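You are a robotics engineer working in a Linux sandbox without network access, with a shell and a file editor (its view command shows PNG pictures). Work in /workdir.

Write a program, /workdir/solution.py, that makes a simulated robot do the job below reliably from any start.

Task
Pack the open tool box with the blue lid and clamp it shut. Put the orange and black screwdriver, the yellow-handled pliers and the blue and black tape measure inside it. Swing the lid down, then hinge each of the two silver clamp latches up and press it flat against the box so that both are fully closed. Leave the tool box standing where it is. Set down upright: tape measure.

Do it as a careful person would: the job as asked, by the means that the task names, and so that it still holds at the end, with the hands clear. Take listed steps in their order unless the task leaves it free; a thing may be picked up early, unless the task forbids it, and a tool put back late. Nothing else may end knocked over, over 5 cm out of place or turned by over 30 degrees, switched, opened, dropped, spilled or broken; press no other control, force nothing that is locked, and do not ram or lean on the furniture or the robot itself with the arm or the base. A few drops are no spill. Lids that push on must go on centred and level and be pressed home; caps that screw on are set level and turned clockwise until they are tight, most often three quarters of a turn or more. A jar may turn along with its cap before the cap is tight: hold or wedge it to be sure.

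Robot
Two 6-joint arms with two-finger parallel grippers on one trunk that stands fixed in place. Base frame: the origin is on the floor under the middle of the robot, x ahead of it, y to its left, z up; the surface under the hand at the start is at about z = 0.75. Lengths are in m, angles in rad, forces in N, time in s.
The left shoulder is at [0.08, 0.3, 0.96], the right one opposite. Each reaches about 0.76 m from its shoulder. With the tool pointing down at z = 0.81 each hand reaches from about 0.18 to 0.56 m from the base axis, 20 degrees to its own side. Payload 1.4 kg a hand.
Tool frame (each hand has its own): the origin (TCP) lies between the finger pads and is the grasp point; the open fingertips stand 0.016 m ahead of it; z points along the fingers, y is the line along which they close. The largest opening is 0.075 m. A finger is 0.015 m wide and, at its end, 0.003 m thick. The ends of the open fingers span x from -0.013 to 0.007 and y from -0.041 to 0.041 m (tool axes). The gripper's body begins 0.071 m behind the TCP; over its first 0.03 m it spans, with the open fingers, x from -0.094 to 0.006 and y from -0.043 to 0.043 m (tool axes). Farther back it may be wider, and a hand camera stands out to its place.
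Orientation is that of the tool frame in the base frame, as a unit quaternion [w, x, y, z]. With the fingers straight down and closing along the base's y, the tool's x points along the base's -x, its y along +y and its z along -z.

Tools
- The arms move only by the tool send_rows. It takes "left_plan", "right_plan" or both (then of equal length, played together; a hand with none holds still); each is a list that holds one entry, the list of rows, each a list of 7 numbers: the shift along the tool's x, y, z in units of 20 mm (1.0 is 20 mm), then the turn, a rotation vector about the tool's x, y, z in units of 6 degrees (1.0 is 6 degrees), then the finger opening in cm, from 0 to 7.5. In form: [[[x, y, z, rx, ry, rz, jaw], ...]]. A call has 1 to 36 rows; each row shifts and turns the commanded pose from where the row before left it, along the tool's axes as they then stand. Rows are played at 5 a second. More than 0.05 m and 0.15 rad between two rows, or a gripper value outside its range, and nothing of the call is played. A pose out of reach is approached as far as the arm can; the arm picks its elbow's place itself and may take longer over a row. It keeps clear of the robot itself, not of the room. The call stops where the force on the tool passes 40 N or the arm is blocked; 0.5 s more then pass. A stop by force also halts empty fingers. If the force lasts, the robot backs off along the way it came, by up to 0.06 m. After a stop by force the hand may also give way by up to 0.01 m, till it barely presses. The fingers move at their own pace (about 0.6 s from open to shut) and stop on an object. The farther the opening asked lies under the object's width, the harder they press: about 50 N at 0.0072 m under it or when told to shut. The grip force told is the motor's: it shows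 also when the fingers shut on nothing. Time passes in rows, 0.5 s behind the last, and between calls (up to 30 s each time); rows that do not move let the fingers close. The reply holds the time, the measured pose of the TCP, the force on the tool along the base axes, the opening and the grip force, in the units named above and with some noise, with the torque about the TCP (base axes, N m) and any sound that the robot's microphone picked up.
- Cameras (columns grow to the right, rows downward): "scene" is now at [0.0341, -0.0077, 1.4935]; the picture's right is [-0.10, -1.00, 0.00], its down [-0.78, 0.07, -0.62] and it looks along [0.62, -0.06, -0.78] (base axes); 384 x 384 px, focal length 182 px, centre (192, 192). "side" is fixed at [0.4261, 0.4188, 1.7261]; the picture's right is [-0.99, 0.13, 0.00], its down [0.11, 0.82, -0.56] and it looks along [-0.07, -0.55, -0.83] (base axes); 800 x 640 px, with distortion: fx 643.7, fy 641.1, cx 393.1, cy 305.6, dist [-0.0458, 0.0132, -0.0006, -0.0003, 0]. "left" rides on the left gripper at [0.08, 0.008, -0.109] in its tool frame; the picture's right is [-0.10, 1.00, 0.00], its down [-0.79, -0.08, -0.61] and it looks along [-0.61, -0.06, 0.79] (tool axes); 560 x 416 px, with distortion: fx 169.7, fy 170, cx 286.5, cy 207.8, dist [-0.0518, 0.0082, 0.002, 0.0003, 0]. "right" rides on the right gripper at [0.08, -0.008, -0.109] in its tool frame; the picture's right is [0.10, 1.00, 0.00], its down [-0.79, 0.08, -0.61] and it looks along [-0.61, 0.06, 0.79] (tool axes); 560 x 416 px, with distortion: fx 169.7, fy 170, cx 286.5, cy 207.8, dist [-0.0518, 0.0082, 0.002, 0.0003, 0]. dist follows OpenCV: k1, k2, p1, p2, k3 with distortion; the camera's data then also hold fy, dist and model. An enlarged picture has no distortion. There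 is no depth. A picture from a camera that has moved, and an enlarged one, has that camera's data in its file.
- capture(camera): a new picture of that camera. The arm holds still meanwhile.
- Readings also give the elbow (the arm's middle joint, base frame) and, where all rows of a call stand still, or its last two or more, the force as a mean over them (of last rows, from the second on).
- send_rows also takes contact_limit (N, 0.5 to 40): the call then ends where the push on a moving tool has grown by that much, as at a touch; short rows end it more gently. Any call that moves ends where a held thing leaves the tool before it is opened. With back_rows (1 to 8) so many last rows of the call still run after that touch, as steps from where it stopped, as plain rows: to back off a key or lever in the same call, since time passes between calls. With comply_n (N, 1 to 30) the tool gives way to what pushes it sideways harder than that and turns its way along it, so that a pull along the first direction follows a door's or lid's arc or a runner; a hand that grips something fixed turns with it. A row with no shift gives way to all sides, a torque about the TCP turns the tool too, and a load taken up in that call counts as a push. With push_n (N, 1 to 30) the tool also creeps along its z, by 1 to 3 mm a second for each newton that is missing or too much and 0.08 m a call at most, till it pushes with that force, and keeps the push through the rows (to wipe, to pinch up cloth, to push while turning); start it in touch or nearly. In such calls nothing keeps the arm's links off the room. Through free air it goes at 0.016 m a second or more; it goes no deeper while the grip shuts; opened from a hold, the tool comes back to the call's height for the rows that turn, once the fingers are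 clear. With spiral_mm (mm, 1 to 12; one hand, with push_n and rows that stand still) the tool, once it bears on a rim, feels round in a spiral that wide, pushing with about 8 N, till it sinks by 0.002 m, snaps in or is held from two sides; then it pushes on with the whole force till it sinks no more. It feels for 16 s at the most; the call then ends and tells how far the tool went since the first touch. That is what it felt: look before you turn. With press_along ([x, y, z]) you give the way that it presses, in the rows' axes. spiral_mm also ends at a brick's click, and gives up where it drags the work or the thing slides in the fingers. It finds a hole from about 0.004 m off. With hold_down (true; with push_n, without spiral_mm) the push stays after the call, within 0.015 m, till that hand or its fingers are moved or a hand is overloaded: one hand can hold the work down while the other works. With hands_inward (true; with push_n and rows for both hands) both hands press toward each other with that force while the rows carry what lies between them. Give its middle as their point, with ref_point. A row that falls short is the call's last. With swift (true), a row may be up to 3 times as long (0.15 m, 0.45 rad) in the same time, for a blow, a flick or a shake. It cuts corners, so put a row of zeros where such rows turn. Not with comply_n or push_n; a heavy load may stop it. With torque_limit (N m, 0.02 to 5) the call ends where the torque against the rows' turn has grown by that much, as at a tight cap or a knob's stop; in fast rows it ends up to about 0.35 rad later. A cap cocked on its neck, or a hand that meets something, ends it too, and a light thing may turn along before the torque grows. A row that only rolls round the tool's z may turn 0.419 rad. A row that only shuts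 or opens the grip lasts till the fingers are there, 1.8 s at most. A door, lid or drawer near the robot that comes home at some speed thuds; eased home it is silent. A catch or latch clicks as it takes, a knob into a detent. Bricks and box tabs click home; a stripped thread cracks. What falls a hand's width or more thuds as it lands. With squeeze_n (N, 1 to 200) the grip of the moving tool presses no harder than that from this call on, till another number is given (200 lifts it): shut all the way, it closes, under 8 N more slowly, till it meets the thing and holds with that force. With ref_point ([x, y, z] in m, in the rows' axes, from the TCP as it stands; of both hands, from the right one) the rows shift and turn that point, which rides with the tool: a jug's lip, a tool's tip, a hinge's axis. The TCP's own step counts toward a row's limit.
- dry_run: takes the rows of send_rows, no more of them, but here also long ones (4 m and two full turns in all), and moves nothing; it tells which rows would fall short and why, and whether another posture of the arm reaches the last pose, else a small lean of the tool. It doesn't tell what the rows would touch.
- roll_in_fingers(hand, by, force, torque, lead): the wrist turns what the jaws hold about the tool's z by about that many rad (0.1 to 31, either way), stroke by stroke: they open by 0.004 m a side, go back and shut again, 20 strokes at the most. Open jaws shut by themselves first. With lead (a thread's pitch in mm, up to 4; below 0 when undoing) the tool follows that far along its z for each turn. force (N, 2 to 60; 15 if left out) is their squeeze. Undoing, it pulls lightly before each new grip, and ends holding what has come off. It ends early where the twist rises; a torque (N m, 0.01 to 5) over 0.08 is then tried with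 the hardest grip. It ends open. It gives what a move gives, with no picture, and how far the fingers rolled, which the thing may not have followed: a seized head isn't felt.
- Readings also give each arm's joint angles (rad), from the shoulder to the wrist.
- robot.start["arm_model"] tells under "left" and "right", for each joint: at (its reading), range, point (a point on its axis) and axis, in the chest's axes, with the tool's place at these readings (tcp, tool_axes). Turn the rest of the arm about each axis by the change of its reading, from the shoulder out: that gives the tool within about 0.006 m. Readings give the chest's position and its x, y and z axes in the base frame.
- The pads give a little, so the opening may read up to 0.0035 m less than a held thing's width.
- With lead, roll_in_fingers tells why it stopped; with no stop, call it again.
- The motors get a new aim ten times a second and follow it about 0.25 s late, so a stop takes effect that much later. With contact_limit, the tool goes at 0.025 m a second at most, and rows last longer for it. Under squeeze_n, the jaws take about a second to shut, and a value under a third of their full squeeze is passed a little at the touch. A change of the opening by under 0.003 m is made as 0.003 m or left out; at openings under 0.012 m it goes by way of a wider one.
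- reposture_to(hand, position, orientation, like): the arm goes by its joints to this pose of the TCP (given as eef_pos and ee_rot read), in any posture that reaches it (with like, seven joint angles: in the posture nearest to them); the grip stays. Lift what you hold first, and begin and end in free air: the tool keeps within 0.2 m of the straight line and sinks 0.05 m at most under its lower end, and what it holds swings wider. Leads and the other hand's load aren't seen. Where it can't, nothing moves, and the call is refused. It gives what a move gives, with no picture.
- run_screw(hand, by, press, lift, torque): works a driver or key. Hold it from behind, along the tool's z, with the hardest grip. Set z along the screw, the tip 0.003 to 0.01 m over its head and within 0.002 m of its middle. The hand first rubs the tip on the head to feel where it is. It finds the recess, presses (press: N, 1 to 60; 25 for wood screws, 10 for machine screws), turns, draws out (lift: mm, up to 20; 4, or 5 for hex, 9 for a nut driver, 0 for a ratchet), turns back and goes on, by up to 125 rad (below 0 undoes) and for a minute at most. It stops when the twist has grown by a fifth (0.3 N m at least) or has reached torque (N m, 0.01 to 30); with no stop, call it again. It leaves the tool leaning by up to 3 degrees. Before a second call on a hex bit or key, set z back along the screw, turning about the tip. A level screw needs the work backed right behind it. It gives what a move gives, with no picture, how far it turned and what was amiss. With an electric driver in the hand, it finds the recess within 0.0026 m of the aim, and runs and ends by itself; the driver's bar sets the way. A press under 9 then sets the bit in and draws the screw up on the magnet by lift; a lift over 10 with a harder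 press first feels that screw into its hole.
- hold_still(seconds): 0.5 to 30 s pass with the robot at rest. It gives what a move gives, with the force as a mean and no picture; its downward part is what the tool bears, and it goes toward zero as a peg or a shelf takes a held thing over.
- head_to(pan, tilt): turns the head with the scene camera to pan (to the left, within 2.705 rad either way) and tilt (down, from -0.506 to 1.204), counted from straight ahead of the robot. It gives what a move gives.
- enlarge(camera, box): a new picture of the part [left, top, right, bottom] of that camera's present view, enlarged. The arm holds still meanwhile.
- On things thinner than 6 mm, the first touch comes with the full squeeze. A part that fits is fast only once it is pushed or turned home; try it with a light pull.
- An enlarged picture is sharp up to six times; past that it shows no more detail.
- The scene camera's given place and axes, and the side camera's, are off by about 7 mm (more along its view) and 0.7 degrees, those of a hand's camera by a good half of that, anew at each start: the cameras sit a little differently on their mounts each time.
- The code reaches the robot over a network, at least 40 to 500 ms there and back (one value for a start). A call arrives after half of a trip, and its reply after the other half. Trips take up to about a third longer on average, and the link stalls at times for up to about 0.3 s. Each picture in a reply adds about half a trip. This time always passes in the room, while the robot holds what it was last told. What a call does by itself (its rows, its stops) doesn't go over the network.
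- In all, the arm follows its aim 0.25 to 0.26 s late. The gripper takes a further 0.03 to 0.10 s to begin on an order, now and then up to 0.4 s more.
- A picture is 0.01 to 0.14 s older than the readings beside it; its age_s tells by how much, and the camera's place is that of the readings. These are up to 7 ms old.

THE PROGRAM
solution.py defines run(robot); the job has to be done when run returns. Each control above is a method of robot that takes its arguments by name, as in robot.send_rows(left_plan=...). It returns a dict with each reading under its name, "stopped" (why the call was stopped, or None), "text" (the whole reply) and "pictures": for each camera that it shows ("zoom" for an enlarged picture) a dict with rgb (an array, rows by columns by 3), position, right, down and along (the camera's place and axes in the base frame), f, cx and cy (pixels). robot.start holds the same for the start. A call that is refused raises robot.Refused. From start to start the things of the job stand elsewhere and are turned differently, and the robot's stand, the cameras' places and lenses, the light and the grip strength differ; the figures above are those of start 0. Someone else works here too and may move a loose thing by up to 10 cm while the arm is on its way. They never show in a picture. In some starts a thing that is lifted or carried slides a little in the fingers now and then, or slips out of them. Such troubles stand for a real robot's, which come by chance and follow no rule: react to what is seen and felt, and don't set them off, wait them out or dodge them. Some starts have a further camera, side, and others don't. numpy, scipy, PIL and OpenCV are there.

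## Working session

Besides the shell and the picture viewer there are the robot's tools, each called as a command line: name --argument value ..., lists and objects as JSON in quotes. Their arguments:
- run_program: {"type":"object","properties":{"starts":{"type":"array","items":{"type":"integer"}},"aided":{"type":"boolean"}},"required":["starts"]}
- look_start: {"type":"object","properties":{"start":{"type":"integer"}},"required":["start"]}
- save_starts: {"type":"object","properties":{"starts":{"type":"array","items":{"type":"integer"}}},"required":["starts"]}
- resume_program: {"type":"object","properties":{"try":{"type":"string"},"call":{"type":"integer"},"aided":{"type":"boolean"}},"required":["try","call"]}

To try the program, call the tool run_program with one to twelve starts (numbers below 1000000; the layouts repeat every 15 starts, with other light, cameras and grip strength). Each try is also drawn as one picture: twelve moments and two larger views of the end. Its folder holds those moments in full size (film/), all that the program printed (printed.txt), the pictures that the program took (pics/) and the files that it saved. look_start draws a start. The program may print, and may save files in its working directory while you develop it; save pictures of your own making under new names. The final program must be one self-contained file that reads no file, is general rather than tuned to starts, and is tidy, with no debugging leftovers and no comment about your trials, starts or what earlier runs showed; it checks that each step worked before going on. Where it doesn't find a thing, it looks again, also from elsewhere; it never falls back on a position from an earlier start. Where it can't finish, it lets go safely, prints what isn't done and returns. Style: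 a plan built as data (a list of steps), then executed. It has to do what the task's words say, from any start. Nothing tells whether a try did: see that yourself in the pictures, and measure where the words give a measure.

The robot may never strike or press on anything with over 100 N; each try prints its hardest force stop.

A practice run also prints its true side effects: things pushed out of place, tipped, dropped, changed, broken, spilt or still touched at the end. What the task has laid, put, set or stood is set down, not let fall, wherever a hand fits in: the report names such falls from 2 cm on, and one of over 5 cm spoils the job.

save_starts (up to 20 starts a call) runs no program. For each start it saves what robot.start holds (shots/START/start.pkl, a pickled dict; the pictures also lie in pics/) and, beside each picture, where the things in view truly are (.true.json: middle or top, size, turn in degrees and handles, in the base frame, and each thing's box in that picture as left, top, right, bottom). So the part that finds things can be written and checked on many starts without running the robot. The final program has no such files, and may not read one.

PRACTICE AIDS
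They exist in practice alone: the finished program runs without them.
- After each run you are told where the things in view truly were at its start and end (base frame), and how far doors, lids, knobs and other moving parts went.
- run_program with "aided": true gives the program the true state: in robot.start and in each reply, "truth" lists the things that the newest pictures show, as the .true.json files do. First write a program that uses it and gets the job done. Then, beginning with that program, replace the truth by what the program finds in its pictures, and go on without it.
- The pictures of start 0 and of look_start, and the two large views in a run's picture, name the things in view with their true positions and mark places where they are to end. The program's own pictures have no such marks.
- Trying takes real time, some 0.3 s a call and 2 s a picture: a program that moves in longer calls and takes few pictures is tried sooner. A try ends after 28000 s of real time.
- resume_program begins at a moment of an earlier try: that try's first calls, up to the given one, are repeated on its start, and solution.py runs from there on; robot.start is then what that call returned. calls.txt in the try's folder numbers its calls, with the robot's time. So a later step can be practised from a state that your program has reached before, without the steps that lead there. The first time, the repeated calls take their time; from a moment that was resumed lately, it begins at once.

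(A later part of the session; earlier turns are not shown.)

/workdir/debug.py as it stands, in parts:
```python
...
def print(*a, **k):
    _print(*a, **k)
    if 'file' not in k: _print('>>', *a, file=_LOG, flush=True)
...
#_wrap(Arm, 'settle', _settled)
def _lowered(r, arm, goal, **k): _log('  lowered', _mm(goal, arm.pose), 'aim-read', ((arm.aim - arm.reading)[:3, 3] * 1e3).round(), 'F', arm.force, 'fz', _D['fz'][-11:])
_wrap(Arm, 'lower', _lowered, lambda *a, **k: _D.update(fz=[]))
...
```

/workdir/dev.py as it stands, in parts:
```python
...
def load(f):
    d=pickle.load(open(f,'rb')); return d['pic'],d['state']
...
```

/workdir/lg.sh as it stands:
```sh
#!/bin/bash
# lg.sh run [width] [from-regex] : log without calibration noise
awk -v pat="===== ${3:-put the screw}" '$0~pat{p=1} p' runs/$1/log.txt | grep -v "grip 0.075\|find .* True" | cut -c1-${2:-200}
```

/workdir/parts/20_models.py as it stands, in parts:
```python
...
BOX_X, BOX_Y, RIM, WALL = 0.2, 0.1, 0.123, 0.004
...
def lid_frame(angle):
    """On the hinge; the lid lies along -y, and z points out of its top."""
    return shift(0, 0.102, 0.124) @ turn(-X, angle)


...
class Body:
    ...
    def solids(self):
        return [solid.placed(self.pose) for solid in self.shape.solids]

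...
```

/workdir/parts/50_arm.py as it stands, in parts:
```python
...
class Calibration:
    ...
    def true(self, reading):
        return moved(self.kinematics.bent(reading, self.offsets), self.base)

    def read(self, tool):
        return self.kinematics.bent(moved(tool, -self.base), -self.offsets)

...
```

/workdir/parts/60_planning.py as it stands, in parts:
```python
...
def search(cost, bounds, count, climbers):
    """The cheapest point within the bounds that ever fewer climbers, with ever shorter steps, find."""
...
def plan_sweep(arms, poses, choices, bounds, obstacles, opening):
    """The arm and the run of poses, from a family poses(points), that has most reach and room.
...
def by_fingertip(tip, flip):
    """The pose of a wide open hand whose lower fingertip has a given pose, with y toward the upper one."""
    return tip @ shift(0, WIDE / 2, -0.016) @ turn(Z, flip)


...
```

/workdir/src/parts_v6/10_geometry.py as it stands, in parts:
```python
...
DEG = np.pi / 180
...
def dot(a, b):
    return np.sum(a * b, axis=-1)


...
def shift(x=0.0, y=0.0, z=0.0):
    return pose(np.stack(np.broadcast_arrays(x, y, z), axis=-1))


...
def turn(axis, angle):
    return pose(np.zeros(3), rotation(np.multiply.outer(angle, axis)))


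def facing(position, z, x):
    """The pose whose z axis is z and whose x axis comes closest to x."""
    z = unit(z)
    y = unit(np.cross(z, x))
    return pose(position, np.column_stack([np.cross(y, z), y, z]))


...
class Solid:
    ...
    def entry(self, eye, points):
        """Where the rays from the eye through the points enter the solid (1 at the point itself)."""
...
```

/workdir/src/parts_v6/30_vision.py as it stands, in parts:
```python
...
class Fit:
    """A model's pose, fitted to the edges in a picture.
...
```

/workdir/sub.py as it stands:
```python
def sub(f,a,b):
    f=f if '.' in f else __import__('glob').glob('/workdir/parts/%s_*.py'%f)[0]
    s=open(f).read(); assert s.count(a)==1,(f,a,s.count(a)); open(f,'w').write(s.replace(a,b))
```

View /workdir/runs/034_start81/film.png

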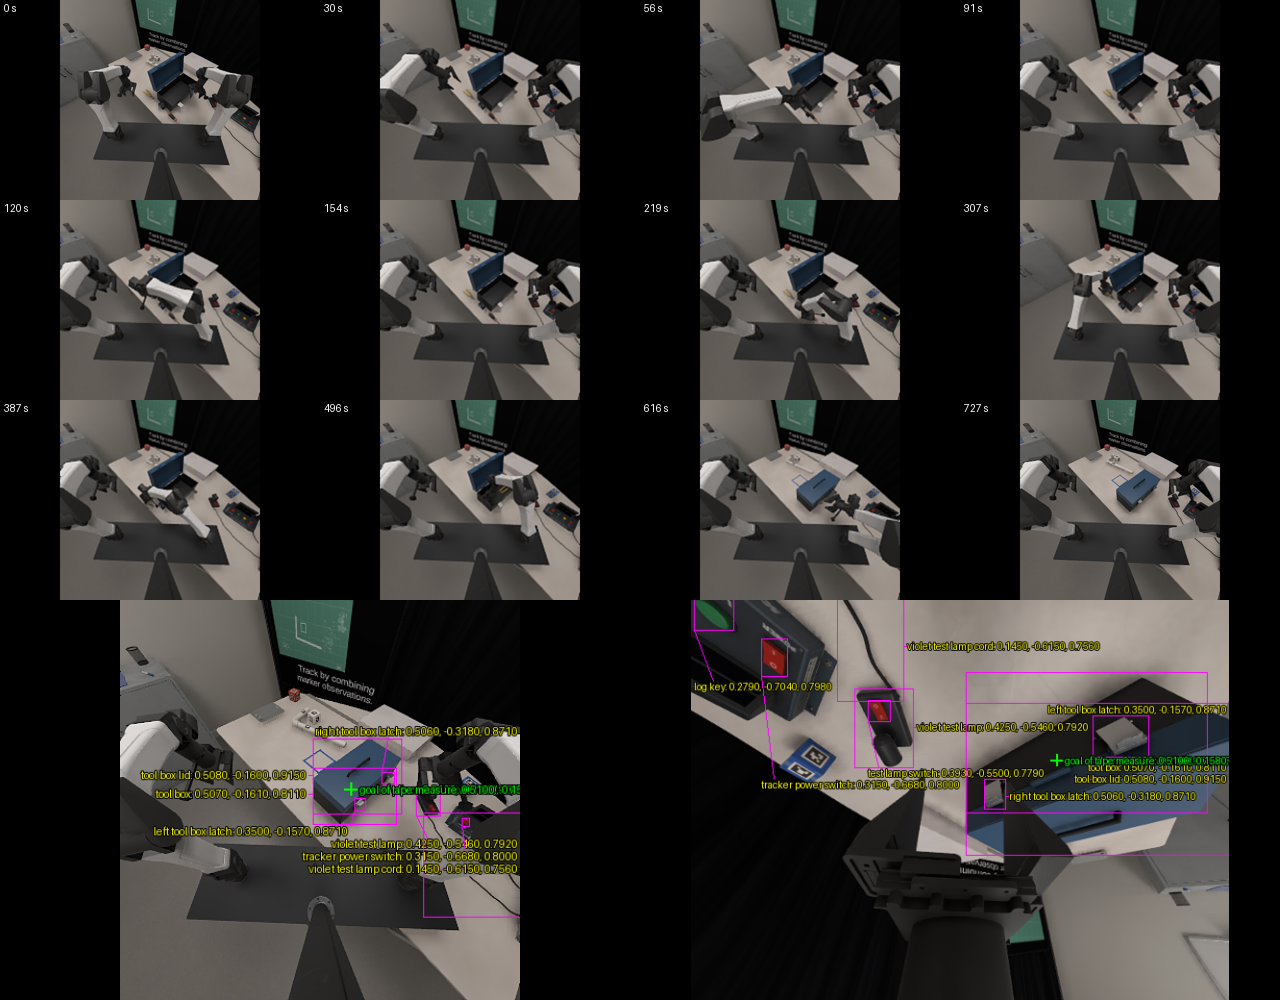

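```bash
cd /workdir && for r in 034_start42 034_start44 034_start48 034_start81 033_start17 033_start33 033_start21; do echo $r; ./lg.sh $r 170 "swing the lid" | awk '/hinge the left/{exit} {print}' | grep "SWEEP\|  at \[\|thud" | sed -E 's/ +/ /g; s/aim-read//; s/\.( |\])/\1/g; s/box \[/[/' | (head -1 ; tail -7) | cut -c1-130; done; python3 -c "
import json
t=json.load(open('shots/0/pics/000_scene.true.json')) if __import__('os').path.exists('shots/0/pics/000_scene.true.json') else None
print([x for x in (t['things'] if isinstance(t,dict) else t) if x['name']=='tool box' or 'goal' in x['name']])"
```

```text
034_start42
[191 408s] SWEEP left rating 1.48 z [ 0.92 0.01 -0.4 ] [ 0.84 0.31 -0.44] x [-0.38 0.92 -0.08]
034_start44
[192 443s] SWEEP left rating 1.48 z [ 0.92 0.01 -0.4 ] [ 0.84 0.31 -0.44] x [-0.38 0.92 -0.08]
034_start48
[208 462s] SWEEP left rating 1.48 z [ 0.92 0.01 -0.4 ] [ 0.84 0.31 -0.44] x [-0.38 0.92 -0.08]
034_start81
[189 505s] SWEEP left rating 1.48 z [ 0.92 0.01 -0.4 ] [ 0.84 0.31 -0.43] x [-0.38 0.92 -0.08]
033_start17
[191 398s] SWEEP left rating 1.48 z [ 0.92 0.01 -0.4 ] [ 0.84 0.31 -0.44] x [-0.38 0.92 -0.08]
033_start33
[233 506s] SWEEP left rating 1.48 z [ 0.92 0.01 -0.39] [ 0.85 0.31 -0.43] x [-0.38 0.92 -0.08]
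033_start21
[206 489s] SWEEP left rating 1.48 z [ 0.92 0.01 -0.39] [ 0.84 0.31 -0.44] x [-0.38 0.92 -0.08]
[{'name': 'tool box', 'top': [0.552, -0.198, 0.754], 'size': [0.376, 0.18], 'yaw': -45.0}, {'name': 'tool box', 'centre': [0.548, -0.201, 0.811], 'size': [0.4, 0.209, 0.123], 'yaw': -45.0, 'tilt': 0, 'foot_top_z': [0.75, 0.873], 'box': [174, 153, 255, 241]}]
```

```bash
cd /workdir && for r in 034_start42 034_start44 034_start48 034_start81 033_start33 033_start21; do echo $r; ./lg.sh $r 170 "swing the lid" | awk '/hinge the left/{exit} {print}' | grep "  at \[\|thud" | sed -E 's/ +/ /g; s/aim-read//; s/\.( |\])/\1/g; s/box \[/[/' | tail -6 | cut -c1-130; done
```

```text
034_start42
[205 432s] at [-180 -46 175]  [ 4 -1 0] [-1 -1 -1] F [-2 -0 4] [ 0.625 -0.058] -45 | 8.5 | 90.0 |
[206 433s] at [-180 -47 171]  [ 4 -2 1] [-1 -1 -1] F [-3 -1 3] [ 0.625 -0.058] -45 | 7.0 | 90.0 |
[207 434s] at [-180 -47 168]  [ 3 -2 -1] [-1 -1 -1] F [-2 -0 2] [ 0.626 -0.058] -45 | 6.2 | 90.0 |
[208 437s] TEXT heard: thud
[208 437s] at [-213 -62 162]  [-1 -1 6] [-0 -1 -0] F [ 4 1 -3] [ 0.624 -0.058] -45 | -0.0 | 90.0 
[209 439s] at [-249 -75 187]  [-3 -0 1] [-0 0 -0] F [ 3 1 -2] [ 0.624 -0.058] -45 | -0.0 | 90.0 
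034_start44
[206 471s] at [-182 -47 176]  [ 5 -2 2] [-1 -1 -1] F [-3 -1 2] [ 0.624 -0.057] -45 | 9.4 | 90.0 |
[207 472s] at [-182 -49 172]  [ 5 -2 1] [-1 -1 -1] F [-3 -0 2] [ 0.624 -0.057] -45 | 8.3 | 90.0 |
[208 473s] at [-181 -49 170]  [ 5 -2 0] [-1 -1 -1] F [-6 -1 1] [ 0.624 -0.057] -45 | 7.2 | 90.0 |
[209 477s] TEXT heard: thud
[209 477s] at [-215 -64 166]  [ 1 -1 4] [-0 -1 0] F [ 5 0 -2] [ 0.623 -0.057] -45 | -0.0 | 90.0 
[210 479s] at [-250 -77 189]  [-2 -0 0] [-0 0 0] F [ 6 1 -2] [ 0.623 -0.057] -45 | -0.0 | 90.0 
034_start48
[223 488s] at [-181 -44 176]  [ 3 -5 -3] [-1 -1 -1] F [-0 -2 2] [ 0.626 -0.058] -45 | 8.8 | 90.0 |
[224 489s] at [-181 -46 173]  [ 3 -4 -4] [-1 -0 -1] F [-3 -1 3] [ 0.626 -0.059] -45 | 7.8 | 90.0 |
[225 490s] at [-180 -47 170]  [ 2 -4 -5] [-1 0 -1] F [-4 -2 4] [ 0.627 -0.059] -45 | 6.7 | 90.0 |
[226 494s] TEXT heard: thud
[226 494s] at [-214 -62 161]  [-2 -2 4] [-1 -0 0] F [ 5 1 -2] [ 0.626 -0.058] -45 | -0.0 | 90.0 
[227 495s] at [-251 -75 184]  [-3 -2 1] [-0 0 0] F [ 5 1 -2] [ 0.626 -0.058] -45 | -0.0 | 90.0 
034_start81
[204 538s] at [-180 -54 179]  [ 3 6 -2] [ 0 -1 1] F [-4 -1 3] [ 0.517 -0.162] -45 | 8.9 | 90.0 |
[205 539s] at [-180 -55 175]  [ 3 6 -3] [ 0 -1 1] F [-2 -2 2] [ 0.517 -0.162] -45 | 7.6 | 90.0 |
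[206 540s] at [-180 -56 172]  [ 3 6 -3] [-1 -0 1] F [-3 -2 2] [ 0.517 -0.162] -45 | 6.2 | 90.0 |
[207 541s] at [-180 -57 169]  [ 3 6 -4] [-1 -1 1] F [-4 -0 3] [ 0.517 -0.162] -45 | 5.3 | 90.0 |
[208 545s] at [-207 -65 170]  [-8 0 -5] [0 1 0] F [ 5 -1 -1] [ 0.511 -0.159] -45 | 2.5 | 90.0 |
[209 547s] at [-248 -79 185]  [-4 1 0] [-0 -0 0] F [ 3 -2 -2] [ 0.511 -0.159] -45 | -0.0 | 90.0 
033_start33
[249 532s] at [-180 -45 177]  [ 4 -5 -1] [-1 -1 -1] F [-4 -1 4] [ 0.628 -0.059] -45 | 8.6 | 90.0 |
[250 533s] at [-181 -44 175]  [ 5 -6 -3] [-1 -1 -1] F [ 0 -1 1] [ 0.628 -0.059] -45 | 7.6 | 90.0 |
[251 533s] at [-180 -45 173]  [ 4 -6 -4] [-1 -0 -1] F [-4 -1 2] [ 0.629 -0.06 ] -45 | 6.7 | 90.0 |
[252 534s] at [-180 -46 169]  [ 4 -6 -5] [-1 -0 -1] F [-4 -1 2] [ 0.629 -0.06 ] -45 | 5.5 | 90.0 |
[253 538s] at [-213 -62 163]  [-0 -3 1] [-0 0 -0] F [ 4 1 -2] [ 0.624 -0.057] -45 | -0.0 | 90.0 
[254 539s] at [-250 -76 182]  [-1 -3 2] [-0 0 0] F [ 4 1 -2] [ 0.624 -0.057] -45 | -0.0 | 90.0 
033_start21
[222 517s] at [-181 -55 179]  [ 4 6 11] [ 1 -2 2] F [-4 -0 2] [ 0.516 -0.163] -45 | 8.6 | 90.0 |
[223 518s] at [-181 -56 175]  [ 4 6 10] [ 0 -2 2] F [-3 -3 3] [ 0.516 -0.163] -45 | 7.4 | 90.0 |
[224 519s] at [-181 -58 172]  [ 4 7 10] [ 0 -2 2] F [-6 -1 2] [ 0.517 -0.163] -45 | 6.2 | 90.0 |
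[225 520s] at [-181 -58 169]  [4 6 9] [ 0 -2 2] F [-4 -1 2] [ 0.517 -0.163] -45 | 5.2 | 90.0 |
[226 523s] at [-213 -64 170]  [-2 -1 8] [-0 -1 1] F [ 4 -1 -2] [ 0.516 -0.162] -45 | -0.0 | 90.0 
[227 525s] at [-250 -78 192]  [-2 -0 6] [-0 -0 1] F [ 4 -2 -2] [ 0.516 -0.162] -45 | -0.0 | 90.0 
```

```bash
cd /workdir && cat > t45.py <<'E'
import re,glob,numpy as np,sys
for f in sorted(glob.glob('runs/0[2-9]*/log.txt')):
    if f<'runs/'+(sys.argv[1] if sys.argv[1:] else '025'): continue
    L=open(f).read().split('\n'); step=None; pos=[]; acc={}
    for l in L:
        m=re.search(r'===== (\w+ the \w+)',l)
        if m: step={'put the':'put','set the':'put','swing t':'lid','hinge t':'hinge','press t':'press'}.get(m[1][:7],'other')
        m=re.search(r'TRUE box \[\s*(\S+)\s+(\S+)\s*\]',l)
        if m:
            p=np.array([float(m[1]),float(m[2])])
            if pos: acc[step]=acc.get(step,0)+p-pos[-1]
            pos.append(p)
    if 'lid' in acc: print(f[5:-8],' '.join('%s %2.0f'%(k,1e3*np.linalg.norm(v)) for k,v in acc.items() if k!='other'),'| total %.0f'%(1e3*np.linalg.norm(pos[-1]-pos[0])),'thud' if 'thud' in ''.join(L[[i for i,l in enumerate(L) if 'swing the' in l][0]:]) else '')
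E
python3 t45.py 024
```

```text
024_start0 put  0 lid  6 hinge  1 press  1 | total 6 
024_start1 put  0 lid  0 hinge  1 press  1 | total 0 thud
024_start2 put  0 lid  0 hinge  0 press  0 | total 0 thud
024_start3 put  1 lid  2 hinge  3 press  0 | total 4 thud
024_start4 put  0 lid  6 hinge  1 press  0 | total 6 thud
024_start6 put  0 lid 14 hinge  1 press  0 | total 13 
025_start11 put  1 lid  1 hinge  1 press  0 | total 3 thud
025_start13 put 21 lid  1 hinge  1 press  0 | total 21 thud
025_start14 put  1 lid  1 hinge  3 press  1 | total 2 
025_start21 put  1 lid 10 hinge  0 press 19 | total 24 
025_start5 put  0 lid  0 hinge  2 press  0 | total 2 
026_start11 put  0 lid  1 hinge  2 press  0 | total 1 thud
026_start13 put 17 lid  0 hinge  0 press  0 | total 17 thud
026_start18 put  0 lid  4 hinge  2 press  0 | total 3 thud
026_start20 put  0 lid  0 hinge  2 press  2 | total 0 thud
026_start36 put  0 lid  0 hinge  1 press  0 | total 1 
027_start15 put  1 lid  1 hinge  0 | total 0 thud
027_start27 put  1 lid  3 hinge  3 press  0 | total 5 
027_start35 put  0 lid  1 hinge  4 press  1 | total 2 thud
028_start16 put  0 lid  2 hinge  0 press  1 | total 3 thud
028_start17 put  0 lid 77 hinge  0 press  0 | total 77 thud
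028_start30 put  0 lid  0 hinge  0 press  0 | total 0 thud
028_start66 put  1 lid  2 hinge  0 press  0 | total 3 
033_start17 put  0 lid  0 hinge  2 press  1 | total 1 thud
033_start21 put  0 lid  1 hinge  1 press  3 | total 3 
033_start33 put  1 lid  1 hinge  5 press  1 | total 4 
034_start42 put  1 lid  1 hinge  1 press  0 | total 2 thud
034_start44 put  1 lid  1 hinge  2 press  0 | total 2 thud
034_start48 put  0 lid  4 hinge  1 press  0 | total 5 thud
034_start81 put  1 lid  7 hinge  1 press  0 | total 8 
```

```bash
cd /workdir && ./lg.sh 026_start13 190 "put the pliers" | awk '/swing the lid/{exit} {print}' | grep -v "follow\|grip 0" | cut -c1-190 | head -50
```

```text
[147 371s] ===== put the pliers in the box
[147 371s] PLAN pliers grip 2 left rating 0.54 z [-0.13  0.26 -0.96] y [ 0.01 -0.97 -0.26] rest [-190 -199    5] y175
[149 405s] 040_sight.pkl left sup 0.94 n 35 err [-1.5 -2.  -0.7] [ 0.2 -0.1 -0. ] 
[152 410s] 041_sight.pkl left sup 1.00 n 32 err [-1.5 -2.  -1.3] [ 0.2 -0.1 -0.1] 
[163 426s]   lowered mm [ 0.4  0.7 -0.9] deg [-0.2  0.   0.2] aim-read [ -1.  -1. -15.] F [-2.7 -0.1  3.5] fz [-1, -2, 0, 0, 1, 2, 1, 2, 4, 5, 4]
[167 433s] 042_sight.pkl left sup 0.17 n 23 err [0. 0. 0.] [0. 0. 0.] INHAND off [-4.  5. -2.] tilt 4 vs 3 yaw -135 vs -122
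[169 442s] 043_sight.pkl left sup 0.57 n 61 err [-0.8 -0.  -0.2] [-0.  -0.1  0. ] INHAND off [-2.  4. -4.] tilt 14 vs 16 yaw 121 vs 130
[172 446s] 044_sight.pkl left sup 0.49 n 53 err [0. 0. 0.] [0. 0. 0.] INHAND off [-3.  3. -3.] tilt 8 vs 8 yaw 121 vs 130
[179 455s]   lowered mm [-0.1  0.4  1.8] deg [-0.1  0.1  0. ] aim-read [ 1. -3. -4.] F [-2.   3.5  1.4] fz [0, 0, 1, 0, 0, 3, 1]
[184 469s] 045_scene.pkl box [ 0.593 -0.085] -45.4 lid 105 latches 90.0 90.0 
      TRUE box [ 0.587 -0.092] -45 | 105.0 | 90.0 | 90.0 | cros [35 31 19] y2 t22 | plie [-187 -201    8] y165 t1 | tape [-231    0   33] y-90 t1
[184 469s] ===== put the pliers in the box
[186 506s] 046_sight.pkl right sup 0.86 n 50 err [ 3.6 -2.3  1.3] [-0.  -0.  -0.1] 
[191 514s] 047_sight.pkl right sup 0.83 n 46 err [ 2.9 -0.7  1.3] [-0.1 -0.  -0.1] 
[200 528s]   lowered mm [ 0.5 -0.1  3.3] deg [-0.5 -0.1  0.2] aim-read [-3. -1. -9.] F [-1.4  0.2  6.6] fz [2, 0, 0, 2, 3, 2, 6, 10, 7]
[204 535s] 048_sight.pkl right sup 0.87 n 54 err [ 2.7 -0.2  1.5] [-0.1  0.  -0. ] INHAND off [-4. -9. -4.] tilt 2 vs 1 yaw 120 vs 121
[206 543s] 049_sight.pkl right sup 0.82 n 79 err [ 1.7  1.3 -1. ] [-0.1 -0.1  0.1] INHAND off [-2. -9. -1.] tilt 15 vs 14 yaw 133 vs 134
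[211 549s] 050_sight.pkl right sup 0.51 n 115 err [ 1.8  1.5 -1.2] [-0.1 -0.1  0.1] INHAND off [-2. -9. -0.] tilt 12 vs 12 yaw 133 vs 134
[216 557s]   lowered mm [3.4 0.2 4.3] deg [-0.2 -1.   0.2] aim-read [ 3. -3.  1.] F [-2.7 -0.9 -0.6] fz [1, -1, 1, 2, -1]
[221 570s] 051_scene.pkl box [ 0.593 -0.085] -45.4 lid 105 latches 90.0 90.0 
      TRUE box [ 0.587 -0.092] -45 | 105.0 | 90.0 | 90.0 | cros [35 31 19] y2 t22 | plie [81 -1 12] y179 t1 | tape [-231    0   33] y-90 t1
[221 570s] ===== put the tape measure in the box
[223 584s] 052_sight.pkl left sup 0.71 n 94 err [-0.2 -0.4  0.8] [-0.1 -0.1  0. ] 
[226 588s] 053_sight.pkl left sup 0.76 n 79 err [ 1.6 -0.1  0.6] [-0.  -0.1 -0. ] 
[236 606s] 054_sight.pkl left sup 0.61 n 51 err [-0.1 -0.2 -0.1] [ 0.1 -0.  -0.1] INHAND off [  1.   1. -10.] tilt 17 vs 16 yaw -136 vs -136
[238 614s] 055_sight.pkl left sup 0.85 n 101 err [-0.8  2.  -1.9] [ 0.  -0.1  0. ] INHAND off [  7.   0. -14.] tilt 5 vs 6 yaw 136 vs 136
[243 620s] 056_sight.pkl left sup 0.91 n 98 err [-0.7  2.8 -2.6] [-0.  -0.2  0. ] INHAND off [  7.   0. -14.] tilt 10 vs 0 yaw 136 vs 136
[248 627s]   lowered mm [ 1.8 -1.7 17. ] deg [-0.6 -1.1 -0.3] aim-read [ 3. -2. -6.] F [-9.1  8.2 -0.9] fz [-1, 3, 2, 1, -1]
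[249 627s] 057_sight.pkl left sup 0.97 n 103 err [-0.3  2.4 -1.8] [-0.1 -0.3  0.1] INHAND off [  7.  -0. -13.] tilt 9 vs 1 yaw 136 vs 135
[251 635s] 058_sight.pkl left sup 0.85 n 108 err [-0.7 -1.9  0.1] [ 0.1 -0.2 -0.3] INHAND off [  8.   0. -15.] tilt 5 vs 6 yaw -137 vs -137
[256 642s] 059_sight.pkl left sup 0.69 n 61 err [ 0.2 -0.9 -0.2] [-0.1  0.   0. ] INHAND off [  8.   1. -15.] tilt 10 vs 0 yaw -136 vs -136
[266 655s]   lowered mm [ 1.  -1.  17.8] deg [-0.3 -0.5 -0.2] aim-read [ 10.  -9. -17.] F [-5.2  4.4  8.4] fz [2, 1, 3, 4, 5, 5, 5, 8, 10, 8]
>> While trying to put the tape measure in the box: something is in the way of the tape measure.
[271 662s]   lowered mm [ 0.3  0.  12.5] deg [ 0.4 -0.1  0.2] aim-read [ 11. -11.  -7.] F [-1.   2.5  5.6] fz [0, 4, 8, 6]
[276 673s] 060_scene.pkl box [ 0.606 -0.097] -44.3 lid 105 latches 90.0 90.0 
      TRUE box [ 0.599 -0.104] -44 | 105.0 | 90.0 | 90.0 | cros [36 31 19] y2 t22 | plie [81 -1 12] y179 t1 | tape [-248    0   33] y-93 t1
[276 673s] ===== put the tape measure in the box
[278 685s] 061_sight.pkl left sup 0.78 n 79 err [-0.  -0.4  0.7] [-0.1 -0.1  0. ] 
[282 690s] 062_sight.pkl left sup 0.84 n 74 err [ 1.4 -0.1  0.9] [-0.  -0.1 -0. ] 
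[291 707s] 063_sight.pkl left sup 0.91 n 54 err [ 1.4 -1.9 -3.6] [ 0.1  0.  -0.3] INHAND off [ 0. -1.  4.] tilt 9 vs 10 yaw -137 vs -138
[293 716s] 064_sight.pkl left sup 0.90 n 97 err [-0.4  2.5 -2. ] [ 0.  -0.1  0. ] INHAND off [-1. -1. -4.] tilt 1 vs 2 yaw 137 vs 136
[297 720s] 065_sight.pkl left sup 0.96 n 105 err [-0.7  2.8 -2.7] [-0.  -0.1  0.1] INHAND off [-1. -0. -4.] tilt 2 vs 1 yaw 136 vs 136
[303 728s]   lowered mm [-0.5  0.   4. ] deg [ 0. -0.  0.] aim-read [ 7. -6.  0.] F [0.5 1.4 0.7] fz [0, 1, -2, 1, 2, 1]
[308 742s] 066_scene.pkl box [ 0.606 -0.097] -44.3 lid 105 latches 90.0 90.0 
      TRUE box [ 0.599 -0.104] -44 | 105.0 | 90.0 | 90.0 | cros [36 31 19] y2 t22 | plie [81 -1 12] y179 t1 | tape [-125  -19   37] y180 t1
```

```bash
cd /workdir && awk 'length>120{print FILENAME": "FNR": "$0}' parts/*.py; cat parts/00_head.py; cat build.sh; python3 -m pyflakes --version 2>&1 | head -1
```

```text
parts/30_vision.py: 110:         entries = np.array([np.full(len(points), 1e9) if other is solid else other.entry(eye, beyond) for other in solids])
parts/30_vision.py: 176:             rows.append(np.column_stack([points, normals, dot(pixels, normals) + offsets, clarity])[np.isfinite(clarity)])
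parts/60_planning.py: 287:     tips = (lid_frame(angles) @ shift(end * (BOX_X - 0.02), -radius, -gap) @ turn(Z, np.pi / 2 + end * (np.pi / 2 - slant))
parts/70_scene.py: 90:         seen = Fit(self.picture, self.solids(), self.box, [0.01, 0.01, 0.03] + [0.015] * 3, screens, self.picture.camera)
parts/80_job.py: 218:         arm, sweep = plan_sweep(self.arms, partial(lifting_sweep, scene.box, side, scene.latches[side]), [(0,), (np.pi,)],
"""Packs a screwdriver, pliers and a tape measure into a tool box, shuts the lid and clamps both latches.

The head's camera finds the box and the things. Grasps and paths are searched for among those that the
arms can reach with room to spare. The joints are soft and their readings are off, so before each
delicate move the hand's own camera takes its bearings on the box. The job is a list of steps, each
with a check; a step whose check fails is taken up again from a fresh look.
"""
#!/bin/bash
# ./build.sh [debug [extra files]]
cd /workdir; cat parts/*.py > solution.py
if [ "$1" = debug ]; then shift; cat debug.py "$@" >> solution.py; fi
python3 -m py_compile solution.py && wc -l solution.py
python3.13: No module named pyflakes
```

```bash
cd /workdir && cat parts/10_geometry.py
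```

```text
from contextlib import contextmanager, suppress
from dataclasses import dataclass
from functools import cache, partial
from itertools import product
from typing import Callable

import cv2
import numpy as np
from scipy.optimize import least_squares
from scipy.spatial import ConvexHull
from scipy.spatial.transform import Rotation

X, Y, Z = np.eye(3)
DEG = np.pi / 180
RANDOM = np.random.default_rng(0)


# ---------------------------------------------------------------------------------------------
# Geometry. A pose is a 4 x 4 matrix; most helpers also take stacks of poses.
# ---------------------------------------------------------------------------------------------

def unit(v):
    return v / np.linalg.norm(v, axis=-1, keepdims=True)


def dot(a, b):
    return np.sum(a * b, axis=-1)


def wrap(angle):
    return (angle + np.pi) % (2 * np.pi) - np.pi


def pose(position, axes=np.eye(3)):
    position, axes = np.asarray(position, float), np.asarray(axes, float)
    result = np.zeros(np.broadcast_shapes(position.shape[:-1], axes.shape[:-2]) + (4, 4))
    result[..., :3, :3], result[..., :3, 3], result[..., 3, 3] = axes, position, 1
    return result


def shift(x=0.0, y=0.0, z=0.0):
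    return pose(np.stack(np.broadcast_arrays(x, y, z), axis=-1))


def rotation(spin):
    spin = np.asarray(spin, float)
    return Rotation.from_rotvec(spin.reshape(-1, 3)).as_matrix().reshape(spin.shape + (3,))


def turn(axis, angle):
    return pose(np.zeros(3), rotation(np.multiply.outer(angle, axis)))


def facing(position, z, x):
    """The pose whose z axis is z and whose x axis comes closest to x."""
    z = unit(z)
    y = unit(np.cross(z, x))
    return pose(position, np.column_stack([np.cross(y, z), y, z]))


def inverse(frame):
    axes = np.swapaxes(frame[..., :3, :3], -1, -2)
    return pose(-(axes @ frame[..., :3, 3:])[..., 0], axes)


def carry(frame, points):
    """Points of a frame, in the coordinates that the frame is given in."""
    return np.atleast_2d(points) @ np.swapaxes(frame[..., :3, :3], -1, -2) + frame[..., None, :3, 3]


def moved(frame, by):
    return pose(by) @ frame


def difference(start, end):
    """The shift and the rotation vector that lead from one pose to the other."""
    by, axes = end[..., :3, 3] - start[..., :3, 3], end[..., :3, :3] @ np.swapaxes(start[..., :3, :3], -1, -2)
    return by, Rotation.from_matrix(axes.reshape(-1, 3, 3)).as_rotvec().reshape(by.shape)


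def nudged(frame, by, spin):
    """The pose shifted, and turned about its own origin."""
    return pose(frame[..., :3, 3] + by, rotation(spin) @ frame[..., :3, :3])


def between(start, end, step, angle):
    """Evenly spaced poses after start up to end, at most a step and an angle apart."""
    by, spin = difference(start, end)
    count = max(1, int(np.ceil(max(np.linalg.norm(by) / step, np.linalg.norm(spin) / angle))))
    share = np.arange(1, count + 1)[:, None] / count
    return nudged(start, share * by, share * spin)


def heading(frame):
    return np.arctan2(frame[..., 1, 0], frame[..., 0, 0])


class Solid:
    """A convex part of one colour. Without a colour it only hides edges."""

    def __init__(self, corners, colour=None):
        hull = ConvexHull(corners)
        self.corners, self.colour, self.planes = hull.points[hull.vertices], colour, hull.equations
        edges = [(*np.delete(hull.simplices[face], k), face, other)
                 for face, others in enumerate(hull.neighbors) for k, other in enumerate(others)
                 if other > face and self.planes[face, :3] @ self.planes[other, :3] < 0.99999]
        self.edge_ends = hull.points[np.array(edges)[:, :2]]
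        self.edge_faces = np.array(edges)[:, 2:]
        self.planes_once = self.planes[np.unique(self.planes.round(6), axis=0, return_index=True)[1]]

    def placed(self, frame):
        return Solid(carry(frame, self.corners), self.colour)

    def outline(self, eye, spacing):
        """Points on the outline as seen from the eye, a given angle apart, with their edges' ways."""
        front = self.planes @ np.append(eye, 1) > 0
        ends = self.edge_ends[front[self.edge_faces[:, 0]] != front[self.edge_faces[:, 1]]]
        rays = unit(ends - eye)
        spans = np.linalg.norm(rays[:, 1] - rays[:, 0], axis=1)
        marks = np.arange(spacing / 2, spans.sum(), spacing)
        edge = np.searchsorted(spans.cumsum(), marks)
        share = (spans.cumsum()[edge] - marks) / spans[edge]
        first, way = ends[edge, 0], ends[edge, 1] - ends[edge, 0]
        outward = np.cross(first - eye, way)
        side = np.sign(np.sum(outward * (first - self.corners.mean(axis=0)), axis=1, keepdims=True))
        return first + share[:, None] * way, unit(way) * side

    def entry(self, eye, points):
        """Where the rays from the eye through the points enter the solid (1 at the point itself)."""
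        height = self.planes_once @ np.append(eye, 1)
        rate = (points - eye) @ self.planes_once[:, :3].T + 1e-12
        crossing = -height / rate
        enter = np.where(rate < 0, crossing, -np.inf).max(axis=1)
        leave = np.where(rate > 0, crossing, np.inf).min(axis=1)
        return np.where((enter < leave) & (leave > 0), enter, np.inf)


def block(xs, ys, zs, colour=None):
    return Solid([(x, y, z) for x in xs for y in ys for z in zs], colour)


def rod(sections, colour=None):
    """A round part along x, from sections (x, y, z, radius)."""
    around = np.linspace(0, 2 * np.pi, 12, endpoint=False)
    return Solid([(x, y + r * np.cos(a), z + r * np.sin(a)) for x, y, z, r in sections for a in around], colour)


def slab(profile, ys, colour=None):
    """A profile of points (x, z) drawn out along y."""
    return Solid([(x, y, z) for x, z in profile for y in ys], colour)


def arc(x, z, radius, first=0, last=360, step=20):
    return [(x + radius * np.cos(a), z + radius * np.sin(a)) for a in np.arange(first, last + 1, step) * DEG]
```

```bash
cd /workdir && python3 - <<'E'
from sub import sub
sub('30', '''        entries = np.array([np.full(len(points), 1e9) if other is solid else other.entry(eye, beyond) for other in solids])
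''', '''        entries = np.array([np.full(len(points), 1e9) if other is solid else other.entry(eye, beyond)
                            for other in solids])
''')
sub('30', '''            rows.append(np.column_stack([points, normals, dot(pixels, normals) + offsets, clarity])[np.isfinite(clarity)])
        rows = np.vstack(rows)
''', '''            rows.append(np.column_stack([points, normals, dot(pixels, normals) + offsets, clarity]))
        rows = np.vstack(rows)
        rows = rows[np.isfinite(rows[:, 6])]
''')
sub('60', '''    tips = (lid_frame(angles) @ shift(end * (BOX_X - 0.02), -radius, -gap) @ turn(Z, np.pi / 2 + end * (np.pi / 2 - slant))
            @ turn(Y, dip * np.cos(angles)) @ facing(np.zeros(3), X, Y))
    return box @ by_fingertip(tips, flip)
''', '''    spot = shift(end * (BOX_X - 0.02), -radius, -gap) @ turn(Z, np.pi / 2 + end * (np.pi / 2 - slant))
    tips = lid_frame(angles) @ spot @ turn(Y, dip * np.cos(angles)) @ facing(np.zeros(3), X, Y)
    return box @ by_fingertip(tips, flip)
''')
sub('70', '''        seen = Fit(self.picture, self.solids(), self.box, [0.01, 0.01, 0.03] + [0.015] * 3, screens, self.picture.camera)
''', '''        slack = [0.01, 0.01, 0.03] + [0.015] * 3
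        seen = Fit(self.picture, self.solids(), self.box, slack, screens, self.picture.camera)
''')
sub('80', '''        arm, sweep = plan_sweep(self.arms, partial(lifting_sweep, scene.box, side, scene.latches[side]), [(0,), (np.pi,)],
                                [(20 * DEG, 80 * DEG), (20 * DEG, 70 * DEG), (-10 * DEG, 10 * DEG)], obstacles, opening)
''', '''        arm, sweep = plan_sweep(self.arms, partial(lifting_sweep, scene.box, side, scene.latches[side]),
                                [(0,), (np.pi,)], DEG * np.array([(20, 80), (20, 70), (-10, 10)]), obstacles, opening)
''')
sub('60', '''[(value, value) for value in choice] + bounds, count=100''', '''[*zip(choice, choice), *bounds], count=100''')
sub('80', "(0.14, 0.18)]", "(0.155, 0.185)]")
E
awk 'length>120{print FILENAME": "FNR": "$0}' parts/*.py; ./build.sh debug
```

```text
1823 solution.py
```

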